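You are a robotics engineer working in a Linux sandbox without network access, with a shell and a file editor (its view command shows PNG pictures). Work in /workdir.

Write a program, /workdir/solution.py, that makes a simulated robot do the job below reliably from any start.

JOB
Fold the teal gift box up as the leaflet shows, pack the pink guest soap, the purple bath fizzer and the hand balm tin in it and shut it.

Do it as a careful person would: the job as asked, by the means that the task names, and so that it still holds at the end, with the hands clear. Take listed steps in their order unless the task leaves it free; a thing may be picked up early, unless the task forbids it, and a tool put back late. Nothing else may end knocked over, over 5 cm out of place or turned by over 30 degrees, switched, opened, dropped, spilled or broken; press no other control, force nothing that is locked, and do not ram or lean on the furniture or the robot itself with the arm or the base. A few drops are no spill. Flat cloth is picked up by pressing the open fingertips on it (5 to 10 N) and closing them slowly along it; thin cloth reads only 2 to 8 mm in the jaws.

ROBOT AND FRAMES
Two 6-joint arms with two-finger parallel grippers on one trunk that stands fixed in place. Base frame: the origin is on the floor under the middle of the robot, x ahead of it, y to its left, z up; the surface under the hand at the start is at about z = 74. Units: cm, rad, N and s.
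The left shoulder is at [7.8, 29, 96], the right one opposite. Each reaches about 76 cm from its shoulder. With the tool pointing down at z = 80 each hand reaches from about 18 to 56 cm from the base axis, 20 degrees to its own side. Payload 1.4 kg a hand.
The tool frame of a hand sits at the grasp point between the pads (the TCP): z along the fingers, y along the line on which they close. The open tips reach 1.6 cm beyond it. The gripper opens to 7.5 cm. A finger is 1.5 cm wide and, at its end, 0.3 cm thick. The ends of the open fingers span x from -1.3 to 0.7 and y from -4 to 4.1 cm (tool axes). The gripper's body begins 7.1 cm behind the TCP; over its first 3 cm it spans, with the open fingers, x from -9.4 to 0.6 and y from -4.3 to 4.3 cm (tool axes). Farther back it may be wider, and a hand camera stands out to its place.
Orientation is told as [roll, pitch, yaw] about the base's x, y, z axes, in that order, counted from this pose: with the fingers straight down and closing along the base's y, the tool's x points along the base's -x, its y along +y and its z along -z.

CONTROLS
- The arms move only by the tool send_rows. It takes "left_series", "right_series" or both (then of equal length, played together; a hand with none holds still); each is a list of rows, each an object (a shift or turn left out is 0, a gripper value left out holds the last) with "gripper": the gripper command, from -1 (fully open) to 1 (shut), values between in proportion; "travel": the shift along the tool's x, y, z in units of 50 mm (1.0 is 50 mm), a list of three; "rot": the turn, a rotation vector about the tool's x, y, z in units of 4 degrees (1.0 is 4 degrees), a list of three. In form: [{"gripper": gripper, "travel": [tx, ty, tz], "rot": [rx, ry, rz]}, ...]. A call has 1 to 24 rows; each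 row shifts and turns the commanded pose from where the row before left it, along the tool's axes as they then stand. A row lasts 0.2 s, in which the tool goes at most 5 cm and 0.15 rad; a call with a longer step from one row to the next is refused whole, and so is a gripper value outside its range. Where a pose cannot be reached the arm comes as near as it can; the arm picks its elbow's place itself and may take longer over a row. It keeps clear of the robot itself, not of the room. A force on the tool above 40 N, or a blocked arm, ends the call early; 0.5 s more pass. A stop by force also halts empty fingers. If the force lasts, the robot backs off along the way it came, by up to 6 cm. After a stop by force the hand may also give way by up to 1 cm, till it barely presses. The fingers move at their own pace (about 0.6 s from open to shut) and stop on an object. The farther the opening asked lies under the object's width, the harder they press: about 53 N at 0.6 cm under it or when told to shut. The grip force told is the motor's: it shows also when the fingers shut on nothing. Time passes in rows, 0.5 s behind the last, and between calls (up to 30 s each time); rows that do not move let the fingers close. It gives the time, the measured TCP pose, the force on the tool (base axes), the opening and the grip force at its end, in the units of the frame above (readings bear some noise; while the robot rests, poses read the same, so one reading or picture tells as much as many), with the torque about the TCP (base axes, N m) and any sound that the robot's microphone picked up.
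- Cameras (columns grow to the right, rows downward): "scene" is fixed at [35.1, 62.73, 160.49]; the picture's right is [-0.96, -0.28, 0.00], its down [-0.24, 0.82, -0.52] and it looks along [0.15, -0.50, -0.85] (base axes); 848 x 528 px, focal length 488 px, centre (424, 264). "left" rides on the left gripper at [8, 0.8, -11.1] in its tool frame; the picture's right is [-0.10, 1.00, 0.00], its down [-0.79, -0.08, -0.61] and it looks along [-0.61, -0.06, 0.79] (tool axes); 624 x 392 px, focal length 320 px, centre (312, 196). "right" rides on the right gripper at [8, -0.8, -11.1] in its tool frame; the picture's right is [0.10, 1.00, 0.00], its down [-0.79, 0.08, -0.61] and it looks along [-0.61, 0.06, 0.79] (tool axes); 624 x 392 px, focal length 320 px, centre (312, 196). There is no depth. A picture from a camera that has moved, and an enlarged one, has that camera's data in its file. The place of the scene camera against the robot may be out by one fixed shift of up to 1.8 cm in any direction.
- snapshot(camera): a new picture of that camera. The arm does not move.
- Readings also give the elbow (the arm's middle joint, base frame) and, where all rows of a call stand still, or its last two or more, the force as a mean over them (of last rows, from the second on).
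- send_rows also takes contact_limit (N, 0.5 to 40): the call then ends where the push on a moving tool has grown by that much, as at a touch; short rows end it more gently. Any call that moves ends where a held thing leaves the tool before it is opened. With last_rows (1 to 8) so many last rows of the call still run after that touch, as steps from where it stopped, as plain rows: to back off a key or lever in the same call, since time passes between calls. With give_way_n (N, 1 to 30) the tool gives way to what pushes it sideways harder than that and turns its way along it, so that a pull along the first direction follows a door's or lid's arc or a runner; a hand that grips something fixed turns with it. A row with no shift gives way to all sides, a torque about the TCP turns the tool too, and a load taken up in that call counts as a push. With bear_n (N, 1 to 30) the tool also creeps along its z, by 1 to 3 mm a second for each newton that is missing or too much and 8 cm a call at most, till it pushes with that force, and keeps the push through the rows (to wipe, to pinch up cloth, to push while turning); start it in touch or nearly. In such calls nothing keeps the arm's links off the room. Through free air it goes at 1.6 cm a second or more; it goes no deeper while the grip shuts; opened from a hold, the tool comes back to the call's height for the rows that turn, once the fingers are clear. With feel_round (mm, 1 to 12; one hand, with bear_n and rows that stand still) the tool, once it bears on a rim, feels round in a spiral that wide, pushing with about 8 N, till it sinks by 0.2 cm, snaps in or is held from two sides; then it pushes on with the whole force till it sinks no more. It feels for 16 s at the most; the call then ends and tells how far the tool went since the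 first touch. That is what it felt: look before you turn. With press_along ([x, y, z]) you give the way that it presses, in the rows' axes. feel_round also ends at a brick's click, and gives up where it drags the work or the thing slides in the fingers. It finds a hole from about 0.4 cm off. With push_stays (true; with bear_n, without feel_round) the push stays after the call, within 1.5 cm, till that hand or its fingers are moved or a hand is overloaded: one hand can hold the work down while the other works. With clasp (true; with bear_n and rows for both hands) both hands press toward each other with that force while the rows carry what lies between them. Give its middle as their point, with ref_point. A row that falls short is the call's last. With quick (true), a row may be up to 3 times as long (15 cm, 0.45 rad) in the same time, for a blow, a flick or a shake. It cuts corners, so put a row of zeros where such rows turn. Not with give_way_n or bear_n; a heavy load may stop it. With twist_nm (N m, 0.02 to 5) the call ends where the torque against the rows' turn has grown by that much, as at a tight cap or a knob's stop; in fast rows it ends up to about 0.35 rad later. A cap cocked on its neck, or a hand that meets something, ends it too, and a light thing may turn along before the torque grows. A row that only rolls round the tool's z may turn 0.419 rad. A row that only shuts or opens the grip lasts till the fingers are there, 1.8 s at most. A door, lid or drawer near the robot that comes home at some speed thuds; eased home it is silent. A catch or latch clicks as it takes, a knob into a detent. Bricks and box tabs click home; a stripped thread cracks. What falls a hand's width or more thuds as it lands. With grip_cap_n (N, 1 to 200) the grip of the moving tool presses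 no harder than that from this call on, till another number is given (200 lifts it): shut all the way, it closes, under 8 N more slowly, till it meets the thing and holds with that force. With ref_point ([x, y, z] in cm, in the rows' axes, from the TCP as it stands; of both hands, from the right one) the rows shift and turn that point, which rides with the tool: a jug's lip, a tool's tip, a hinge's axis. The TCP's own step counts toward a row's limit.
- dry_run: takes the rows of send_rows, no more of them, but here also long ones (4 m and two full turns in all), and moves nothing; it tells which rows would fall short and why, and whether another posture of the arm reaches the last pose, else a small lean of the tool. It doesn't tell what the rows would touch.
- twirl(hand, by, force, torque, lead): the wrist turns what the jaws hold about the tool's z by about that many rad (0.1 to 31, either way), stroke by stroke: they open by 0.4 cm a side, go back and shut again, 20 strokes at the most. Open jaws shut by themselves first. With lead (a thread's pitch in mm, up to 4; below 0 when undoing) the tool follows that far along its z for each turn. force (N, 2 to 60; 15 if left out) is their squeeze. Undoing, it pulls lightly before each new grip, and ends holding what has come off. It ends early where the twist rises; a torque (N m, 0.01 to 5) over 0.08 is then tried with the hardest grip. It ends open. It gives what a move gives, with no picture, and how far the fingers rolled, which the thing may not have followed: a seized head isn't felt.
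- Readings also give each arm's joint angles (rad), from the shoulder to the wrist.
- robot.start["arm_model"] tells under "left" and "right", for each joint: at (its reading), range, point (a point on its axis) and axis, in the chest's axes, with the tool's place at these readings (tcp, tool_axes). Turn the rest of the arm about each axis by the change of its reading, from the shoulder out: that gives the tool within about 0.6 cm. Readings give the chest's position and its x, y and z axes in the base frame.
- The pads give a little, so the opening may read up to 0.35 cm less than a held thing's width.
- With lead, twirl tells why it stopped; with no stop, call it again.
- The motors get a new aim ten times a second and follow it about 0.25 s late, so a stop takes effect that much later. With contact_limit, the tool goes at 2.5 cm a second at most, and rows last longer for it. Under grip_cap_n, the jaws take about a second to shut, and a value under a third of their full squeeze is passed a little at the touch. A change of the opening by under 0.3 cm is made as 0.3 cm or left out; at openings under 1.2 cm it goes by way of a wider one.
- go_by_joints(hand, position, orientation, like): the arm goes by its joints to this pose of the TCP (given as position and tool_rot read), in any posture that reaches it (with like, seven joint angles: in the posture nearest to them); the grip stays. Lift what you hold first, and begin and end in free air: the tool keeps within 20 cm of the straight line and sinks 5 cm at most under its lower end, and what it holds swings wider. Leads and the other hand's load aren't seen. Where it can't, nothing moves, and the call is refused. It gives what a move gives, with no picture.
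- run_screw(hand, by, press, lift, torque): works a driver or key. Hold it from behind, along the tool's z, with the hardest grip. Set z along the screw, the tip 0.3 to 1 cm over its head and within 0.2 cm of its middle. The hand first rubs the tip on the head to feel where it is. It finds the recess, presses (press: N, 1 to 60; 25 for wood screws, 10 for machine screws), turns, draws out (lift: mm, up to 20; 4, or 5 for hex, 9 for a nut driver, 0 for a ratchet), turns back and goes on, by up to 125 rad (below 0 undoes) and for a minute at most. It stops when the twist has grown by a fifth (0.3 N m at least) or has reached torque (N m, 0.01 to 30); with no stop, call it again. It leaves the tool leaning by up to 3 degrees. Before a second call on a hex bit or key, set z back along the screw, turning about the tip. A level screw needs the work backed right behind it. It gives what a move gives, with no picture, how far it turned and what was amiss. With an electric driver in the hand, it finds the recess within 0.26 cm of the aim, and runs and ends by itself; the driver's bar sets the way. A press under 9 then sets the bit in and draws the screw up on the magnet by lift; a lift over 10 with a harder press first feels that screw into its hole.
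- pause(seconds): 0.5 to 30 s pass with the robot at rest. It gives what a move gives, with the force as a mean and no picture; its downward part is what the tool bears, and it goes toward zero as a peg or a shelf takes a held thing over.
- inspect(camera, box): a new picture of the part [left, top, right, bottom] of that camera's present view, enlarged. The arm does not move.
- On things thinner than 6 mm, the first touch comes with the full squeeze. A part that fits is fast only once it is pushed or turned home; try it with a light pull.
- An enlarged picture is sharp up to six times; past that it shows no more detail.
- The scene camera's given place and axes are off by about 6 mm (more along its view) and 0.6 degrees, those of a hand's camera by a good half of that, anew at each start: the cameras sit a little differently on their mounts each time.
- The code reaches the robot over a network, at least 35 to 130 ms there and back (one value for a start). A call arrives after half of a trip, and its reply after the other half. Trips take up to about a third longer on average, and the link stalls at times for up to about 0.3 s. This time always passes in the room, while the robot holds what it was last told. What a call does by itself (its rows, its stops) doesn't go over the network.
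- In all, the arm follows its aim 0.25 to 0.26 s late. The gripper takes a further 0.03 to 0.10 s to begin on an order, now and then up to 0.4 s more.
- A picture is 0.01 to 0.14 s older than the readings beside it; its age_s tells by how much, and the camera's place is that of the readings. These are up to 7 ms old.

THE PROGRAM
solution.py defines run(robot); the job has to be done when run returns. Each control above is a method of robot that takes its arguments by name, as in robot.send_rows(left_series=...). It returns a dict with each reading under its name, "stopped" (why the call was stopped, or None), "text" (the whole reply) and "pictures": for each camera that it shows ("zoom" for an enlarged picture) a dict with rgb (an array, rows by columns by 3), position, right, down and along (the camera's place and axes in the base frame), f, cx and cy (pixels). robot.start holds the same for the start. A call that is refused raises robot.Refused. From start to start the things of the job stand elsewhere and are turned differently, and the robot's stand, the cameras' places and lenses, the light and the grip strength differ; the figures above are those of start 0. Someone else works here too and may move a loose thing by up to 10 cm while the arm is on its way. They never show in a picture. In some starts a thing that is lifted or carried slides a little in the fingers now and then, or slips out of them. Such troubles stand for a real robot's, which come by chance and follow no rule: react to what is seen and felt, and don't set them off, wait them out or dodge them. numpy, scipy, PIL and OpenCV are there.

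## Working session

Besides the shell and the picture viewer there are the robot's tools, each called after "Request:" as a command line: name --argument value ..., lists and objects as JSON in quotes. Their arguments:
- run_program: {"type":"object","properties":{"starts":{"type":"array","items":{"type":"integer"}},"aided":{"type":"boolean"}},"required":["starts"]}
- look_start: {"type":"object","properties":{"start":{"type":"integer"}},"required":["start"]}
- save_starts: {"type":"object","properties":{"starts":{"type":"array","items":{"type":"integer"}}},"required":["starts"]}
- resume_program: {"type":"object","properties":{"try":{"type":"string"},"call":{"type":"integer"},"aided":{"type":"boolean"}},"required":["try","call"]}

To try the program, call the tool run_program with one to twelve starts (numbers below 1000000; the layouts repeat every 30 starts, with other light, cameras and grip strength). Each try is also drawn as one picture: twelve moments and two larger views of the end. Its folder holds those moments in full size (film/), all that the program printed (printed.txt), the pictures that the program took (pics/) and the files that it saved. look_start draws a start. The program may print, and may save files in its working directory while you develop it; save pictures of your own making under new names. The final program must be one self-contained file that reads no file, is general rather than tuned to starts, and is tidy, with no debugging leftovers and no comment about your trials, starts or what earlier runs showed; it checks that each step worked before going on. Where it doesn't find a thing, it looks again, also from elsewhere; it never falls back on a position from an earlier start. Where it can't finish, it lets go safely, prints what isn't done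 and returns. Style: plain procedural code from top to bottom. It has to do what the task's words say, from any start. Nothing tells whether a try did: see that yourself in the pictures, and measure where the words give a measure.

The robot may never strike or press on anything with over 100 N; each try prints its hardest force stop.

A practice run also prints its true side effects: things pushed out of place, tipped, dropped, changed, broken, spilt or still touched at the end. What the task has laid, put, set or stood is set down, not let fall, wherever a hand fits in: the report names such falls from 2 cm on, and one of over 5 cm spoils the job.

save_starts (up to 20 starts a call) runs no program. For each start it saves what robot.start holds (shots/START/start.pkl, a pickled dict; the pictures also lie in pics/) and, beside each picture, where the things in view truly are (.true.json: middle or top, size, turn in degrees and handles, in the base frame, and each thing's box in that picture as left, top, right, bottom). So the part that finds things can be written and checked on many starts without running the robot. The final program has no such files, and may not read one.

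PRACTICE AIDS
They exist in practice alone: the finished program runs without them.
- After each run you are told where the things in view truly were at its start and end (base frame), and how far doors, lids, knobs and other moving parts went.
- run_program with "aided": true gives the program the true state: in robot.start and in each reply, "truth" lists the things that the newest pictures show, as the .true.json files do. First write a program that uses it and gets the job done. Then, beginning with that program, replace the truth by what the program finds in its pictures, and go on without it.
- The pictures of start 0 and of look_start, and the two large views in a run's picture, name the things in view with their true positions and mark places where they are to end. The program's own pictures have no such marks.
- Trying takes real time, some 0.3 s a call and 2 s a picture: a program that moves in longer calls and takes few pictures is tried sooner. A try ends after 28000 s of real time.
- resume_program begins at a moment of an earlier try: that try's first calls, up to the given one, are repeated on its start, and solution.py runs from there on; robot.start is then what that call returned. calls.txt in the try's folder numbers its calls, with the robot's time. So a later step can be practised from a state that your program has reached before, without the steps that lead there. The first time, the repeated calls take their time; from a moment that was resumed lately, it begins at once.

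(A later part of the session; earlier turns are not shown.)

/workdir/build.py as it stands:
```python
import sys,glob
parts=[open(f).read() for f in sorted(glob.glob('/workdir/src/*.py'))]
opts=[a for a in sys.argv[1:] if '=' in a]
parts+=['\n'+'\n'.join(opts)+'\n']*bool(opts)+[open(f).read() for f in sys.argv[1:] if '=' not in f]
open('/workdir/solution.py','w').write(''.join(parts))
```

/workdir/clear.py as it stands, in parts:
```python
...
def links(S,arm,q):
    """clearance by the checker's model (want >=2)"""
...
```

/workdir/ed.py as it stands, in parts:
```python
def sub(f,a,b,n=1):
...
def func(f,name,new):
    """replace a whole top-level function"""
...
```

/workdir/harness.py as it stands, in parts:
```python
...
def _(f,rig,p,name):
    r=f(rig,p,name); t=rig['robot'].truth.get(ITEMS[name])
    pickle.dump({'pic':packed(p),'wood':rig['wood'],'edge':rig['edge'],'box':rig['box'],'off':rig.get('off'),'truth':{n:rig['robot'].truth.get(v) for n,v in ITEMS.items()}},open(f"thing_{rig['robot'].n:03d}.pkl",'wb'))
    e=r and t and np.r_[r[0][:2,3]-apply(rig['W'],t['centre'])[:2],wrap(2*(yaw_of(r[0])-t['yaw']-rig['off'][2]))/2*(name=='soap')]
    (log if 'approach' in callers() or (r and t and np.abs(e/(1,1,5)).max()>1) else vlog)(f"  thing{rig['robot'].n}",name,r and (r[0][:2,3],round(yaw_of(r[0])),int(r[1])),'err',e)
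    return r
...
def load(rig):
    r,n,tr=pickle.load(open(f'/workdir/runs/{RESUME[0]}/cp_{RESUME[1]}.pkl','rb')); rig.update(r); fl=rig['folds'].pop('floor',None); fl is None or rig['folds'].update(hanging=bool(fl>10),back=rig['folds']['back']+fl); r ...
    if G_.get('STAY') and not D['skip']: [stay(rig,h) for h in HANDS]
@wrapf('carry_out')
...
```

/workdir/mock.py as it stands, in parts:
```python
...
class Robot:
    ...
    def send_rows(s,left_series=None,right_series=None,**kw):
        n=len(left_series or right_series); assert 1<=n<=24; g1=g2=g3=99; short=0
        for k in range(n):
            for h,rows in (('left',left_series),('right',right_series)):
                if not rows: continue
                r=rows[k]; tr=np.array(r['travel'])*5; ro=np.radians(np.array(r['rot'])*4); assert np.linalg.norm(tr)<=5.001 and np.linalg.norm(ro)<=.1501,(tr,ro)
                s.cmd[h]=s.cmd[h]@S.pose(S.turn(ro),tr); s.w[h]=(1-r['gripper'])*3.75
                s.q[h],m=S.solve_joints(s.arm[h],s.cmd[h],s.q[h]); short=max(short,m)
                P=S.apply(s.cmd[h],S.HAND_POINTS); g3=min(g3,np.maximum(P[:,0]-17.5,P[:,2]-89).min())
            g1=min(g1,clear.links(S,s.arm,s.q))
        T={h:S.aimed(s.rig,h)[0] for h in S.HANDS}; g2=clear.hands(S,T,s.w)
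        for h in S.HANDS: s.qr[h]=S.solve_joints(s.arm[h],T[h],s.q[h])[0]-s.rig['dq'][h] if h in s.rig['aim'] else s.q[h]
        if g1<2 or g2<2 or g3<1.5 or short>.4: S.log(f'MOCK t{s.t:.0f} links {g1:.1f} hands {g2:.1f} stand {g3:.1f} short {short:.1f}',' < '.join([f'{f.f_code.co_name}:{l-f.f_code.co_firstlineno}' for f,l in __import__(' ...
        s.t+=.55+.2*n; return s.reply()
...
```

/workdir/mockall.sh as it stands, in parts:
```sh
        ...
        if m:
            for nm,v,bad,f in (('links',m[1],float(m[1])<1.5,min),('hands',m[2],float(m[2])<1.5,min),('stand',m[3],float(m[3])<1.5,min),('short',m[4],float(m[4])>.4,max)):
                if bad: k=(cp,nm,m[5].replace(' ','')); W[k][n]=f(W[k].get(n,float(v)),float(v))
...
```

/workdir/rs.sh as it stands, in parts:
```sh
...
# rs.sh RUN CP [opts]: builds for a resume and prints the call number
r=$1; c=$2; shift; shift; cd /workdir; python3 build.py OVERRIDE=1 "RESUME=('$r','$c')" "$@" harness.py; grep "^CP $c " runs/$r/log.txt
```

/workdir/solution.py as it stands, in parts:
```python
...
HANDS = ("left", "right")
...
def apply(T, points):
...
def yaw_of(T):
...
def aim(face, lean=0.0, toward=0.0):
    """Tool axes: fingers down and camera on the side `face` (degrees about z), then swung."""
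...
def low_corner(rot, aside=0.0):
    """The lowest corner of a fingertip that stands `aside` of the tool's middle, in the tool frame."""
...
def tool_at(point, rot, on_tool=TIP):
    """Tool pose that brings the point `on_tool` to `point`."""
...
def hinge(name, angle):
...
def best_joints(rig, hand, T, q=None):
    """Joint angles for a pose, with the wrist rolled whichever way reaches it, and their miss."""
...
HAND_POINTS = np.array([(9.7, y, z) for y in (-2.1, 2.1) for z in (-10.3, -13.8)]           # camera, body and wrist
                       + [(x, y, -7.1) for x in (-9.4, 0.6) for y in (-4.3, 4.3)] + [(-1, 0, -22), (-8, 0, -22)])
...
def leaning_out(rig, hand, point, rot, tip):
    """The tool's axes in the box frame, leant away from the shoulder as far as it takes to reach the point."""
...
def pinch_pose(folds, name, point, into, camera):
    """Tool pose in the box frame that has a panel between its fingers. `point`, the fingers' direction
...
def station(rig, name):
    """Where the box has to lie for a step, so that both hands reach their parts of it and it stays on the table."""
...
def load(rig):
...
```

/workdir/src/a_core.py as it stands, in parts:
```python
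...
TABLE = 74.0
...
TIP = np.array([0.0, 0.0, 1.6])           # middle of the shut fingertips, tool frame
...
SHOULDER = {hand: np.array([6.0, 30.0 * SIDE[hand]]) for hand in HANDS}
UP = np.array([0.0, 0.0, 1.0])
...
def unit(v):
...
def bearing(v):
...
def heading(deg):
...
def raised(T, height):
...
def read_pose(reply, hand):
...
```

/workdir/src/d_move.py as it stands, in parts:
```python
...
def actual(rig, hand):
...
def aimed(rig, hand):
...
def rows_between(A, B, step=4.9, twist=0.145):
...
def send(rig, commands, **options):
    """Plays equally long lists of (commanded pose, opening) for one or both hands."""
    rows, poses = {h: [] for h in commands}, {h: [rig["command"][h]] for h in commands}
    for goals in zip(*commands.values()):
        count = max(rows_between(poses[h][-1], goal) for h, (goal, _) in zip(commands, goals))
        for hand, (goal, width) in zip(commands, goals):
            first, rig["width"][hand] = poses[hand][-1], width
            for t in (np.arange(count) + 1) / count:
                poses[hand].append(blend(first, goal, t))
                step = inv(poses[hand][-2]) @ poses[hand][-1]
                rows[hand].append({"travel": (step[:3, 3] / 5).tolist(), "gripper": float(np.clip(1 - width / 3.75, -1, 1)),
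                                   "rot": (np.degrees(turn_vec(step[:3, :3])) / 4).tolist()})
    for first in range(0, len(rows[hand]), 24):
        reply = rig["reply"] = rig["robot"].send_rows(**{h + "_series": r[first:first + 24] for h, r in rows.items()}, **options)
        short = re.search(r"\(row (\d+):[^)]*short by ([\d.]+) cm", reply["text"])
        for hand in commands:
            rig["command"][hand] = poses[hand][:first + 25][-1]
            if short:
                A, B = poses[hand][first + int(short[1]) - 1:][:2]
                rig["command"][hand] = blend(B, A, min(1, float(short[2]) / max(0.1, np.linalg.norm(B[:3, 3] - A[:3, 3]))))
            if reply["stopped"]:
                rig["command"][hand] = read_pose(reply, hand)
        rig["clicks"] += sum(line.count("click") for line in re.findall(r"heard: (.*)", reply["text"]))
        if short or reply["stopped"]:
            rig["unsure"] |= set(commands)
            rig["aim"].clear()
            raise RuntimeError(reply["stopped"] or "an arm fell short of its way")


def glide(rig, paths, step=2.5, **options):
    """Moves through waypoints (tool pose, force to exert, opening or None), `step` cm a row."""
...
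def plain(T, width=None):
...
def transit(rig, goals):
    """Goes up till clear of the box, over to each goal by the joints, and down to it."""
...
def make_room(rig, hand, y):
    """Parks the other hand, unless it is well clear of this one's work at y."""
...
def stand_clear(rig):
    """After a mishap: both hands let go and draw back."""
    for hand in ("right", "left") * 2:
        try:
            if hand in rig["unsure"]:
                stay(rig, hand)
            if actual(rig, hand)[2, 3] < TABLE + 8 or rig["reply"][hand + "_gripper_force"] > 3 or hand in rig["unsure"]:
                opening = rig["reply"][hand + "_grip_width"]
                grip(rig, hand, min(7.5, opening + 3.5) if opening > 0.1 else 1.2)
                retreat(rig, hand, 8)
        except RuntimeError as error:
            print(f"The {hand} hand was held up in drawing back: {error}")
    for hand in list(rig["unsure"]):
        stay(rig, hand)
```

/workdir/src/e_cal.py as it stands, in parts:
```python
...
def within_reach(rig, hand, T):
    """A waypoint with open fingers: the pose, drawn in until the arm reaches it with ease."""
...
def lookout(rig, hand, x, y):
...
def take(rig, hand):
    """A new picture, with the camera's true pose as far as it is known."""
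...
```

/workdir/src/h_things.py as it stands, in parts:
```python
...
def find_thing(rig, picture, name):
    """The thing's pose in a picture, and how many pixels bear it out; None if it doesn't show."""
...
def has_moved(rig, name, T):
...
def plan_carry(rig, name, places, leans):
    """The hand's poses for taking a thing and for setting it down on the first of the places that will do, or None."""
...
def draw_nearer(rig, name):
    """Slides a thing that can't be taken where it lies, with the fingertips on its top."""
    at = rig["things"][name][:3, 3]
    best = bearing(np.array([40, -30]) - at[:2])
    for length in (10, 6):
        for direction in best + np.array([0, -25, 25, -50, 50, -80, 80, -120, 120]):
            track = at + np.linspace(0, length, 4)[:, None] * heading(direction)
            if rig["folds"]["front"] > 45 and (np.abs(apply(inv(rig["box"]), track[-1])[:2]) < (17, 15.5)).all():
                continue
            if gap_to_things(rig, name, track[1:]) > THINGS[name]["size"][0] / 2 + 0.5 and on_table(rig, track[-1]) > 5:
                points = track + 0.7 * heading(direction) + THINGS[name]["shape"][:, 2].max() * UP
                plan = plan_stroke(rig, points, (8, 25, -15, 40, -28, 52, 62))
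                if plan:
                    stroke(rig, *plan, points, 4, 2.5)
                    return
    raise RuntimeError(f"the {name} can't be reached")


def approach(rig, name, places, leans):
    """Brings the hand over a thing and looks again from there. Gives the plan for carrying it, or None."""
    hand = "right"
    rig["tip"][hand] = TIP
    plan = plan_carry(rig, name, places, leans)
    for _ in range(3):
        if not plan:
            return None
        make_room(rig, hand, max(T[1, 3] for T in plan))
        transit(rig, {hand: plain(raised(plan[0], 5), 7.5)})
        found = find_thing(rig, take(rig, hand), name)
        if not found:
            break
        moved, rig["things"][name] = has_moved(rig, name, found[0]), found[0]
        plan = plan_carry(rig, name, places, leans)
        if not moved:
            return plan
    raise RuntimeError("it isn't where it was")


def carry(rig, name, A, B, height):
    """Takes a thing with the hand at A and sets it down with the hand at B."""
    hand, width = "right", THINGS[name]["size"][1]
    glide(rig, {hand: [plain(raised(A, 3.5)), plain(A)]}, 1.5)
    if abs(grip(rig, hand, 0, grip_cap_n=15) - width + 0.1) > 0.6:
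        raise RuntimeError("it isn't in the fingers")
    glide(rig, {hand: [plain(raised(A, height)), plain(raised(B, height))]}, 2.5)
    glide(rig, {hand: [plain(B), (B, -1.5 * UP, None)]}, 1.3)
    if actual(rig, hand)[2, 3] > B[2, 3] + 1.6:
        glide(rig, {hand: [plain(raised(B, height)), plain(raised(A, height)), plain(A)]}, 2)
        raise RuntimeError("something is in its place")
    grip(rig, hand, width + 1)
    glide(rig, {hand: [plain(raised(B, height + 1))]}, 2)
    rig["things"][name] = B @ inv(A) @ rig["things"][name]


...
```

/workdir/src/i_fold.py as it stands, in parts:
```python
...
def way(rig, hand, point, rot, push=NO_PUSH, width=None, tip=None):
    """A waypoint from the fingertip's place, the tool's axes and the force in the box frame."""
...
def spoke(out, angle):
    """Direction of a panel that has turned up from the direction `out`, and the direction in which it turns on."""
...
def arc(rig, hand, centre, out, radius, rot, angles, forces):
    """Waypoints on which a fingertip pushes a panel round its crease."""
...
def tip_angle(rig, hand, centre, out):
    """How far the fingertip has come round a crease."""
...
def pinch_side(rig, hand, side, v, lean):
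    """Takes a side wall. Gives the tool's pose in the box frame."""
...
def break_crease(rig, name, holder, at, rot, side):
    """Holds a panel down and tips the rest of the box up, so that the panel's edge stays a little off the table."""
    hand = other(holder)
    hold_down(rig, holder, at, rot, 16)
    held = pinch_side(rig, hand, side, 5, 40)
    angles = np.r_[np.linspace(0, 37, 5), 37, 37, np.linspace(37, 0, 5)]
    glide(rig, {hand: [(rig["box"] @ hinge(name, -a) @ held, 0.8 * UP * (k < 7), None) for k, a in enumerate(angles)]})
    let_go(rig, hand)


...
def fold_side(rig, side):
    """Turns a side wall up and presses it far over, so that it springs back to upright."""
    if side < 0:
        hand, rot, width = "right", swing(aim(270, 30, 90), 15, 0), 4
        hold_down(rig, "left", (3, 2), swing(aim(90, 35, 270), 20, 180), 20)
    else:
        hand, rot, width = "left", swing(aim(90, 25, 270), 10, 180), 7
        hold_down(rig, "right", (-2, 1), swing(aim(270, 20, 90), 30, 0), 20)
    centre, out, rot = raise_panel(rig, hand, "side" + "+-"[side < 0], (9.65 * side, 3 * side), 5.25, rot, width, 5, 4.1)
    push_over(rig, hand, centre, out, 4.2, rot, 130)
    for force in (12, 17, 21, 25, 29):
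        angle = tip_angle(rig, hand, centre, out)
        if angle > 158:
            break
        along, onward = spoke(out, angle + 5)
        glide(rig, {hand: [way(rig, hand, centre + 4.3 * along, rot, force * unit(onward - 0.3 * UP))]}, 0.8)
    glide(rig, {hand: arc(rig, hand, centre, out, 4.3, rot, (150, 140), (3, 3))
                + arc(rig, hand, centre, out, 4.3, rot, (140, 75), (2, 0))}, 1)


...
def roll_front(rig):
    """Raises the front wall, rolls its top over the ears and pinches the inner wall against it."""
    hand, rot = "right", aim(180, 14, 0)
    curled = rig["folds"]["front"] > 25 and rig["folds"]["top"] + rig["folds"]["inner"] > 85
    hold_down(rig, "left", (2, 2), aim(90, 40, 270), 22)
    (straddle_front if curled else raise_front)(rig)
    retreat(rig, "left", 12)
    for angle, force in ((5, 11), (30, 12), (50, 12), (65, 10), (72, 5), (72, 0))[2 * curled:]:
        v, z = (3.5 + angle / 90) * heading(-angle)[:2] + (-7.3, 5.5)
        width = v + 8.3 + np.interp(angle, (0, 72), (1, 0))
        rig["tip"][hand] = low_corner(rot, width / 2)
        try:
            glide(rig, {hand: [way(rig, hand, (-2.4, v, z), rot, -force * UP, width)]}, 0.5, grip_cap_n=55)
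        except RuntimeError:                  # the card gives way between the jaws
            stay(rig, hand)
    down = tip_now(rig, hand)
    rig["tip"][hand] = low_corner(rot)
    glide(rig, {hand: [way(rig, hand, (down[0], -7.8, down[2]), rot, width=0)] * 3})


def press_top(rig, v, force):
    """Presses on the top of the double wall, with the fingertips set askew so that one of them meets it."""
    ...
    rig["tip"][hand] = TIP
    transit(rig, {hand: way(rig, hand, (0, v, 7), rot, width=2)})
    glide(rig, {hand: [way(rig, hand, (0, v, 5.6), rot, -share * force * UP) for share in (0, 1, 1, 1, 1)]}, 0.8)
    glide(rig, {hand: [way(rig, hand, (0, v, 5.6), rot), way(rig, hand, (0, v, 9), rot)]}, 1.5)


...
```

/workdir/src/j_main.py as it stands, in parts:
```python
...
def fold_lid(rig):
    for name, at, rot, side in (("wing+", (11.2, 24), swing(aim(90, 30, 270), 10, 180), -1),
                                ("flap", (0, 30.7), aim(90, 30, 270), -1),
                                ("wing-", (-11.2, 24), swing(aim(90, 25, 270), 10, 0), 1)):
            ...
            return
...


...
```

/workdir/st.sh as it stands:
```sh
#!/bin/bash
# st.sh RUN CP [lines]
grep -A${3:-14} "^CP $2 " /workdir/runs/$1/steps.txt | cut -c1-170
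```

```bash
cd /workdir; cat clear.py | head -30; cat > /tmp/p1.py <<'E'
import pickle,numpy as np,os,sys
sys.path.insert(0,'/workdir'); os.makedirs('/tmp/t',exist_ok=True); os.chdir('/tmp/t')
import solution as S, clear
from solution import *
print=S._print
for run in ('072_start45','072_start38','068_start33','072_start42','072_start39'):
  rig=pickle.load(open(f'/workdir/runs/{run}/cp_5.2.pkl','rb'))[0]
  B=rig['box']; print(run,B[:2,3],round(yaw_of(B)),station(rig,'front')[:2,3],round(yaw_of(station(rig,'front'))))
  for v,lean,ll,dy in ((5,40,30,0),(2,40,30,0),(2,48,30,0),(5,52,30,0),(5,40,40,0),(2,48,38,0)):
    rot=aim(90,ll,270); p=np.array([0,30.7,.3]); t=low_corner(rot); TL=B@tool_at(p,leaning_out(rig,'left',p,rot,t),t)
    held=pinch_pose({**rig['folds'],'side-':89},'side-',(-14.4,v),90-(90-lean),(0,-1))
    out=[]
    for a in (0,37):
        TR=B@hinge('flap',-a)@held; r={'left':best_joints(rig,'left',TL),'right':best_joints(rig,'right',TR)}
        out+=[clear.links(S,rig['arm'],{h:r[h][0]-rig['dq'][h] for h in HANDS}),r['right'][1],r['right'][0][2],apply(TR,HAND_POINTS)[:,2].min()-74]
    print('  ',v,lean,ll,np.array(out),round(r['left'][1],1))
E
python3 /tmp/p1.py
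```

```text
import numpy as np
from scipy.spatial import cKDTree
src=open('/workdir/design.py').read(); exec(src[src.index('def hand_cloud'):src.index('CL={}')])
CL={}
def hc(w):
    w=round(w)
    if w not in CL: CL[w]=hand_cloud(w)
    return CL[w]
t=np.linspace(0,1,16)[:,None]
def seg(a,b): return a*(1-t)+b*t
def dd(a,b): return np.linalg.norm(a[:,None]-b[None],axis=-1).min()
def links(S,arm,q):
    """clearance by the checker's model (want >=2)"""
    T={};P={}
    for h in S.HANDS: T[h],P[h],_=S.forward(arm[h],q[h])
    part={h:np.vstack([seg(P[h][2],P[h][3]),seg(P[h][3],P[h][4]),seg(P[h][4],P[h][5]),seg(P[h][5],S.apply(T[h],(-4.4,0,-8)))]) for h in S.HANDS}
    return min(dd(part['left'],part['right'])-11,*[dd(part[h],S.apply(T[S.other(h)],[(8,0,-12)]))-8 for h in S.HANDS])
def hands(S,T,w): return cKDTree(S.apply(T['left'],hc(w['left']))).query(S.apply(T['right'],hc(w['right'])))[0].min()
072_start45 [39.7 -7.3] -18 [39.5 -7. ] -19
   5 40 30 [18.2  0.   2.3  6.5  2.8  0.7  0.6 25.2] 0.0
   2 40 30 [21.   0.   2.4  6.5  5.   0.3  0.7 27. ] 0.0
   2 48 30 [22.1  0.   2.5  4.5  7.1  0.   1.  26.8] 0.0
   5 52 30 [19.8  0.   2.5  3.5  5.7  0.   1.  24.9] 0.0
   5 40 40 [20.   0.   2.3  6.5  4.9  0.7  0.6 25.2] 0.0
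   2 48 38 [23.6  0.   2.5  4.5  8.7  0.   1.  26.8] 0.0
072_start38 [38.5 -6.9] -17 [39.5 -7. ] -19
   5 40 30 [18.8  0.   2.3  6.5  2.9  0.5  0.6 25.2] 0.0
   2 40 30 [21.6  0.   2.4  6.5  5.   0.2  0.7 27. ] 0.0
   2 48 30 [22.7  0.   2.5  4.5  7.2  0.   1.  26.8] 0.0
   5 52 30 [20.4  0.   2.5  3.5  5.9  0.   1.1 24.9] 0.0
   5 40 40 [20.6  0.   2.3  6.5  4.9  0.5  0.6 25.2] 0.0
   2 48 38 [24.2  0.   2.5  4.5  8.8  0.   1.  26.8] 0.0
068_start33 [40.4 -6.7] -18 [39.8 -7. ] -19
   5 40 30 [18.8  0.   2.2  6.5  4.4  1.2  0.6 25.2] 0.0
   2 40 30 [21.7  0.   2.3  6.5  6.6  0.8  0.7 27. ] 0.0
   2 48 30 [22.8  0.   2.5  4.5  8.2  0.   0.9 26.8] 0.0
   5 52 30 [20.5  0.   2.4  3.5  6.8  0.   0.9 24.9] 0.0
   5 40 40 [20.7  0.   2.2  6.5  6.6  1.2  0.6 25.2] 0.0
   2 48 38 [24.3  0.   2.5  4.5  9.9  0.   0.9 26.8] 0.0
072_start42 [39.  -6.3] -8 [39.5 -7. ] -9
   5 40 30 [18.7  0.   2.3  6.5  3.9  0.1  0.7 25.2] 0.0
   2 40 30 [21.6  0.   2.4  6.5  6.3  0.   0.9 27. ] 0.0
   2 48 30 [22.7  0.   2.5  4.5  8.8  0.   1.1 26.8] 0.0
   5 52 30 [20.4  0.   2.5  3.5  7.5  0.   1.2 24.9] 0.0
   5 40 40 [20.5  0.   2.3  6.5  6.2  0.1  0.7 25.2] 0.0
   2 48 38 [24.1  0.   2.5  4.5 10.5  0.   1.1 26.8] 0.0
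072_start39 [39.6 -6.8] -6 [39.5 -7. ] -8
   5 40 30 [18.1  0.   2.3  6.5  3.3  0.   0.8 25.2] 0.0
   2 40 30 [20.9  0.   2.4  6.5  5.8  0.   0.9 27. ] 0.0
   2 48 30 [22.   0.   2.5  4.5  8.4  0.   1.2 26.8] 0.0
   5 52 30 [19.7  0.   2.5  3.5  7.1  0.   1.2 24.9] 0.0
   5 40 40 [19.9  0.   2.3  6.5  5.5  0.   0.8 25.2] 0.0
   2 48 38 [23.5  0.   2.5  4.5 10.1  0.   1.2 26.8] 0.0
```

```bash
cd /workdir; cat > /tmp/e1.py <<'E'
from ed import *
sub('i','''    held = pinch_side(rig, hand, side, 5, 40)
''','''    held = pinch_side(rig, hand, side, *((2, 46) if name == "flap" else (5, 40)))
''')
sub('j','("flap", (0, 30.7), aim(90, 30, 270), -1)','("flap", (0, 30.7), aim(90, 34, 270), -1)')
sub('d','''            if reply["stopped"]:
                rig["command"][hand] = read_pose(reply, hand)
        rig["clicks"]''','''        if reply["stopped"]:
            rig["command"] = {h: read_pose(reply, h) for h in HANDS}
        rig["clicks"]''')
sub('d','''            rig["unsure"] |= set(commands)
''','''            rig["unsure"] = set(HANDS)
''')
func('d','stay','''
def stay(rig):
    """Tells the arms to stand where they are, so that their commanded poses are known again after a stop."""
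    for hand in sorted(rig["unsure"], reverse=True):
        reply = rig["reply"]
        try:
            rig["reply"] = rig["robot"].go_by_joints(hand=hand, position=list(reply[hand + "_position"]),
                                                     orientation=list(reply[hand + "_tool_rot"]), like=list(reply[hand + "_joint angles"]))
        except rig["robot"].Refused:
            continue
        rig["command"][hand] = read_pose(reply, hand)
        rig["aim"].pop(hand, None)
        rig["unsure"].discard(hand)
''')
sub('d','''            if hand in rig["unsure"]:
                stay(rig, hand)
''','''            stay(rig)
''')
sub('d','''    for hand in list(rig["unsure"]):
        stay(rig, hand)''','''    stay(rig)''')
sub('i','stay(rig, hand)','stay(rig)')
sub('harness.py',"[stay(rig,h) for h in HANDS]","rig['unsure']=set(HANDS); stay(rig)")
func('h','approach','''
def approach(rig, name, places, leans):
    """Brings the hand over a thing and looks again from there. Gives the plan for carrying it, or None."""
    hand = "right"
    rig["tip"][hand] = TIP
    plan = plan_carry(rig, name, places, leans)
    for _ in range(3):
        at = rig["things"][name][:3, 3]
        over = tool_at((max(at[0], 30), at[1], TABLE + 9), aim(180 + bearing(at[:2] - SHOULDER[hand]), 10, 0))
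        view = plain(raised(plan[0], 5), 7.5) if plan else within_reach(rig, hand, over)
        make_room(rig, hand, max(at[1], plan[1][1, 3]) if plan else at[1])
        transit(rig, {hand: view})
        found = find_thing(rig, take(rig, hand), name)
        if not found:
            break
        moved, rig["things"][name] = has_moved(rig, name, found[0]), found[0]
        plan = plan_carry(rig, name, places, leans)
        if not moved:
            return plan
    raise RuntimeError("it isn't where it was")
''')
sub('h','''    glide(rig, {hand: [plain(raised(A, 3.5)), plain(A)]}, 1.5)
''','''    if rows_between(actual(rig, hand), A, 9, 0.5) > 1:
        make_room(rig, hand, max(A[1, 3], B[1, 3]))
        transit(rig, {hand: plain(raised(A, 5), 7.5)})
    glide(rig, {hand: [plain(raised(A, 3.5)), plain(A)]}, 1.5)
''')
sub('h','track + 0.7 * heading(direction)','track + 0.4 * heading(direction)')
sub('mock.py','if g1<2 or','if g1<4.5 or')
sub('mockall.sh',"('links',m[1],float(m[1])<1.5,min)","('links',m[1],float(m[1])<4,min)")
E
PYTHONPATH=. python3 /tmp/e1.py; python3 build.py harness.py; time ./mockall.sh 1 8 15 3 9 12 7 2 | cut -c1-150; ./st.sh 072_start34 5.5 22 | cut -c1-110;  ./st.sh 072_start42 4.2 13 | cut -c1-150
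```

```text
1: The box is folded, packed and shut. 3 pushes 4 strokes sim 855.
8: The box is folded, packed and shut. 13 pushes 13 strokes sim 980.
15: The box is folded, packed and shut. 8 pushes 9 strokes sim 940.
3: The box is folded, packed and shut. 3 pushes 3 strokes sim 833.
9: The box is folded, packed and shut. 1 pushes 1 strokes sim 804.
12: The box is folded, packed and shut. 2 pushes 2 strokes sim 804.
7: The box is folded, packed and shut. 4 pushes 4 strokes sim 838.
2: The box is folded, packed and shut. 3 pushes 3 strokes sim 822.
2.1 links tip_blank:12<carry_out:7 1 1:3.9
2.2 links tip_blank:12<carry_out:7 4 8:3.6 9:3.5 12:3.7 7:3.8
2.3 links fold_side:15<carry_out:7 1 1:0.2
2.3 links fold_side:16<carry_out:7 1 1:1.3
2.3 short fold_side:15<carry_out:7 1 1:1.1
2.3 stand catch_edge:9<raise_panel:7 1 7:0.6
2.3 stand transit:11<catch_edge:5 1 7:1.0
2.4 links fold_side:15<carry_out:7 7 8:0.4 15:0.4 3:0.3 9:0.3 12:0.2 7:0.2 2:0.5
2.4 links fold_side:16<carry_out:7 7 8:1.3 15:1.3 3:1.2 9:1.3 12:1.2 7:1.1 2:1.3
2.4 short fold_side:15<carry_out:7 6 8:0.6 15:0.6 3:0.6 9:0.6 12:1.0 7:0.7
4.1 links break_crease:6<carry_out:7 4 9:3.7 12:3.4 7:3.3 2:3.4
4.2 links press_top:5<fold_front:19 8 1:2.4 8:2.3 15:2.3 3:2.4 9:2.8 12:2.9 7:2.9
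4.2 links press_top:6<fold_front:19 8 1:2.4 8:2.3 15:2.3 3:2.4 9:2.8 12:2.9 7:2.9
4.2 links transit:11<look:6 2 8:3.9 15:3.9
4.2 links transit:11<press_top:4 8 1:3.1 8:3.0 15:3.1 3:3.1 9:3.5 12:3.6 7:3.6
5.6 links transit:11<look:6 8 1:2.9 8:2.8 15:2.8 3:2.8 9:2.8 12:2.9 7:2.9
CP 5.5 call 276 t611 a wing
 618 hold_down:8 R[1.7 18.9 0.4] F[-0.6 -0.7 -22.3] box[0.2 0.] -0 t29 
 624 catch_edge:9 L[-15.9 24.2 -0.] F[0. -0.3 -2.8] box[0.2 0.] -0 t29 
 626 catch_edge:13 L[-15.4 24.3 -0.1] F[4.5 -0.3 -2.9] box[0.2 0.] -0 t29 
 627 catch_edge:16 L[-15.3 24.2 -0.] F[2.6 0.2 -1.1] box[0.2 0.] -0 t29 
 628 catch_edge:16 L[-15.3 24.2 -0.] F[3. 0.2 -0.9] box[0.2 0.] -0 t29 
 629 catch_edge:16 L[-15.1 24.1 -0.] F[-2.2 1. 0.6] box[0.2 0.] -0 t29 
 630 catch_edge:16 L[-13.4 24.2 0.1] F[3.1 0.7 2.4] box[0.2 0.] -0 t29 
 635 raise_panel:19 L[-14.4 24.2 2.6] F[6. 0.2 2.3] box[0.2 0.] -0 t29 wing-=41
 636 push_over:10 L[-12.6 24.2 2.6] F[6.2 0.1 4.1] box[0.2 0.] -0 t29 
 637 push_over:10 L[-12.5 24.3 2.7] F[7.2 -0.8 3.] box[0.2 0.] -0 t29 wing-=43
 638 push_over:10 L[-12.4 24.2 2.9] F[8.3 -0.8 3.4] box[0.2 0.] -0 t29 wing-=46
 638 push_over:10 L[-9.7 23.9 3.6] F[6.5 -0.4 3.2] box[0.2 0.] -0 t29 wing-=85
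 639 push_over:10 L[-3.2 24.3 5.3] F[0.8 -0.2 0.7] box[0.2 0.] -0 t29 wing-=57
 640 push_over:10 L[-5.8 24.6 1.1] F[-1.1 0.7 3.6] box[0.2 0.] -0 t29 
 645 fold_lid_panel:9 L[-6.7 24.6 0.2] F[-0.6 -0.1 0.7] box[0.2 0.] -0 t29 
 647 fold_lid_panel:10 L[-9.9 24.4 3.] F[-0.6 0.7 3.6] box[0.2 0.] -0 t29 
 look298 [38.1 -7.1] -6 ag0.97 err[-0.2 -0.2] 0.1 wing-=60/56
!! Trouble with a wing: wing- at 60 degrees.
 660 pinch:3 R[-9.6 5.3 5.9] F[0.3 0.2 -1.1] box[0.2 0.2] -0 t28 wing-=56
 grip right 0.2
 664 drag_once:6 R[-8.4 5.8 5.7] F[-0. 0. 0.3] box[1.1 0.7] -2 t28 
 667 let_go:2 R[-9.6 5. 9.2] F[-0.2 -0. 2.1] box[-0.1 0.5] -0 t28 
CP 4.2 call 222 t464 the front wall
 472 hold_down:8 L[1.7 2. 0.5] F[-0. 0.1 -22.9] box[-0. 0.1] -1 t0 front=7
 481 raise_front:14 R[-1.6 -8.6 8.] F[-0.9 1. 0.9] box[-0. 0.1] -1 t0 side-=85 fe-=89 inner=5 top=6 front=86 side+=81 fe+=89
 484 raise_front:19 R[-1.6 -11.9 8.1] F[1.3 2.2 0.] box[-0. 0.1] -1 t0 fe-=95 front=91 fe+=92
 486 raise_front:22 R[-2.1 -4.5 6.3] F[-0.1 0.3 -14.3] box[-0. 0.1] -1 t0 side-=74 fe-=133 inner=12 top=56 front=99 side+=74 fe+=134
 488 retreat:2 L[1.3 9.5 9.2] F[-0.3 0.9 1.7] box[-0. 0.1] -1 t0 
 491 roll_front:12 R[-2.1 -4.8 6.2] F[-0.3 2.6 -18.3] box[-0. 0.1] -1 t0 fe-=136 top=59 fe+=138
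 492 roll_front:12 R[-2.3 -4.9 5.9] F[0.8 4.1 -27.2] box[-0. 0.1] -1 t0 side-=76
 493 roll_front:12 R[-2.5 -4.9 5.7] F[1.8 4.4 -32.5] box[-0. 0.1] -1 t0 fe-=139 side+=76 fe+=140
 494 roll_front:12 R[-2.6 -4.9 5.7] F[2.8 4.4 -34.2] box[-0. 0.1] -1 t0 top=61
 496 roll_front:12 R[-2.3 -4.9 5.7] F[3.6 4.2 -30.9] box[-0. 0.1] -1 t0 fe-=141
 497 roll_front:12 R[-2.2 -4.7 6.] F[4.1 4.3 -27.6] box[-0. 0.1] -1 t0 top=63 fe+=142
 498 roll_front:17 R[-1.8 -6.2 6.6] F[0.5 -2.1 -2.] box[0.1 -0.] -1 t0 fe-=107 inner=8 front=87 fe+=107
 grip right 0.0
real	1m24.079s
user	2m44.025s
sys	0m0.986s
```

```bash
cd /workdir; for r in 072_start39 072_start43; do grep "fold_side:15" runs/$r/steps.txt | sed -E 's/box.*t[0-9]+ //; s/fold_side:15//; s/ [fb]e.=[-0-9]+//g'; done; cat > /tmp/e1.py <<'E'
from ed import *
sub('i','''    transit(rig, {hand: way(rig, hand, (0, v, 7), rot, width=2)})
''','''    transit(rig, {hand: way(rig, hand, (0, v, 7), rot, width=2), "left": lookout(rig, "left", 26, 28)})
''')
sub('i','''    glide(rig, {hand: arc(rig, hand, centre, out, 4.3, rot, (150, 140), (3, 3))
''','''    glide(rig, {hand: [aimed(rig, hand)] * 10 + arc(rig, hand, centre, out, 4.3, rot, (150, 140), (3, 3))
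''')
E
PYTHONPATH=. python3 /tmp/e1.py; python3 build.py harness.py
```

```text
 215  R[-6.2 -3.2 3.2] F[6.4 -0.1 -10.3] side-=140
 216  R[-5.9 -3.1 2.9] F[8. -0.5 -14.9] side-=146
 217  R[-5.5 -3. 2.3] F[8. -1.2 -17.9] side-=154
 218  R[-5.2 -3. 1.9] F[7. -1.5 -22.6] side-=161
 252  L[6.2 3.2 3.] F[-5.9 0.4 -10.3] side+=142
 253  L[5.8 3.2 2.6] F[-7. 0.7 -15.8] side+=148
 254  L[5.4 3.2 1.8] F[-7.2 1.3 -18.2] side+=159
 246  R[-6.3 -3.4 3.1] F[5.5 -0.6 -7.8] side-=140
 247  R[-6. -3.4 2.8] F[6.9 -0.2 -14.6] side-=145
 248  R[-5.7 -3.4 2.5] F[7.1 -0.4 -19.1] side-=151
 249  R[-5.3 -3.4 1.8] F[5.5 -1.3 -21.1] side-=161
 284  L[6.4 3.4 3.] F[-6.9 -0.1 -10.4] side+=142
 285  L[6.1 3.5 2.7] F[-8.9 -0.1 -14.7] side+=148
 286  L[5.7 3.5 2.] F[-9.6 0.3 -17.5] side+=157
 287  L[5.6 3.5 1.7] F[-8.3 -0.1 -23.7] side+=162
```

```bash
cd /workdir; cat > /tmp/e1.py <<'E'
from ed import *
sub('i','''    for force in (12, 17, 21, 25, 29):
        angle = tip_angle(rig, hand, centre, out)
        if angle > 158:
            break
        along, onward = spoke(out, angle + 5)
        glide(rig, {hand: [way(rig, hand, centre + 4.3 * along, rot, force * unit(onward - 0.3 * UP))]}, 0.8)
    glide(rig, {hand: [aimed(rig, hand)] * 10 + arc(''','''    for force, rows in ((12, 1), (17, 1), (21, 1), (25, 1), (25, 5)):
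        along, onward = spoke(out, min(tip_angle(rig, hand, centre, out) + 5, 163))
        glide(rig, {hand: [way(rig, hand, centre + 4.3 * along, rot, force * unit(onward - 0.3 * UP))] * rows}, 0.8)
    glide(rig, {hand: arc(''')
E
PYTHONPATH=. python3 /tmp/e1.py; python3 build.py harness.py; ./mockall.sh 1 2 | cut -c1-120
```

```text
1: The box is folded, packed and shut. 3 pushes 4 strokes sim 855.
2: The box is folded, packed and shut. 3 pushes 3 strokes sim 822.
2.1 links tip_blank:12<carry_out:7 1 1:3.9
2.3 links fold_side:12<carry_out:7 1 1:0.2
2.3 links fold_side:13<carry_out:7 1 1:2.4
2.4 links fold_side:12<carry_out:7 1 2:0.5
2.4 links fold_side:13<carry_out:7 1 2:2.5
4.1 links break_crease:6<carry_out:7 1 2:3.4
5.6 links transit:11<look:6 2 1:2.9 2:2.9
```

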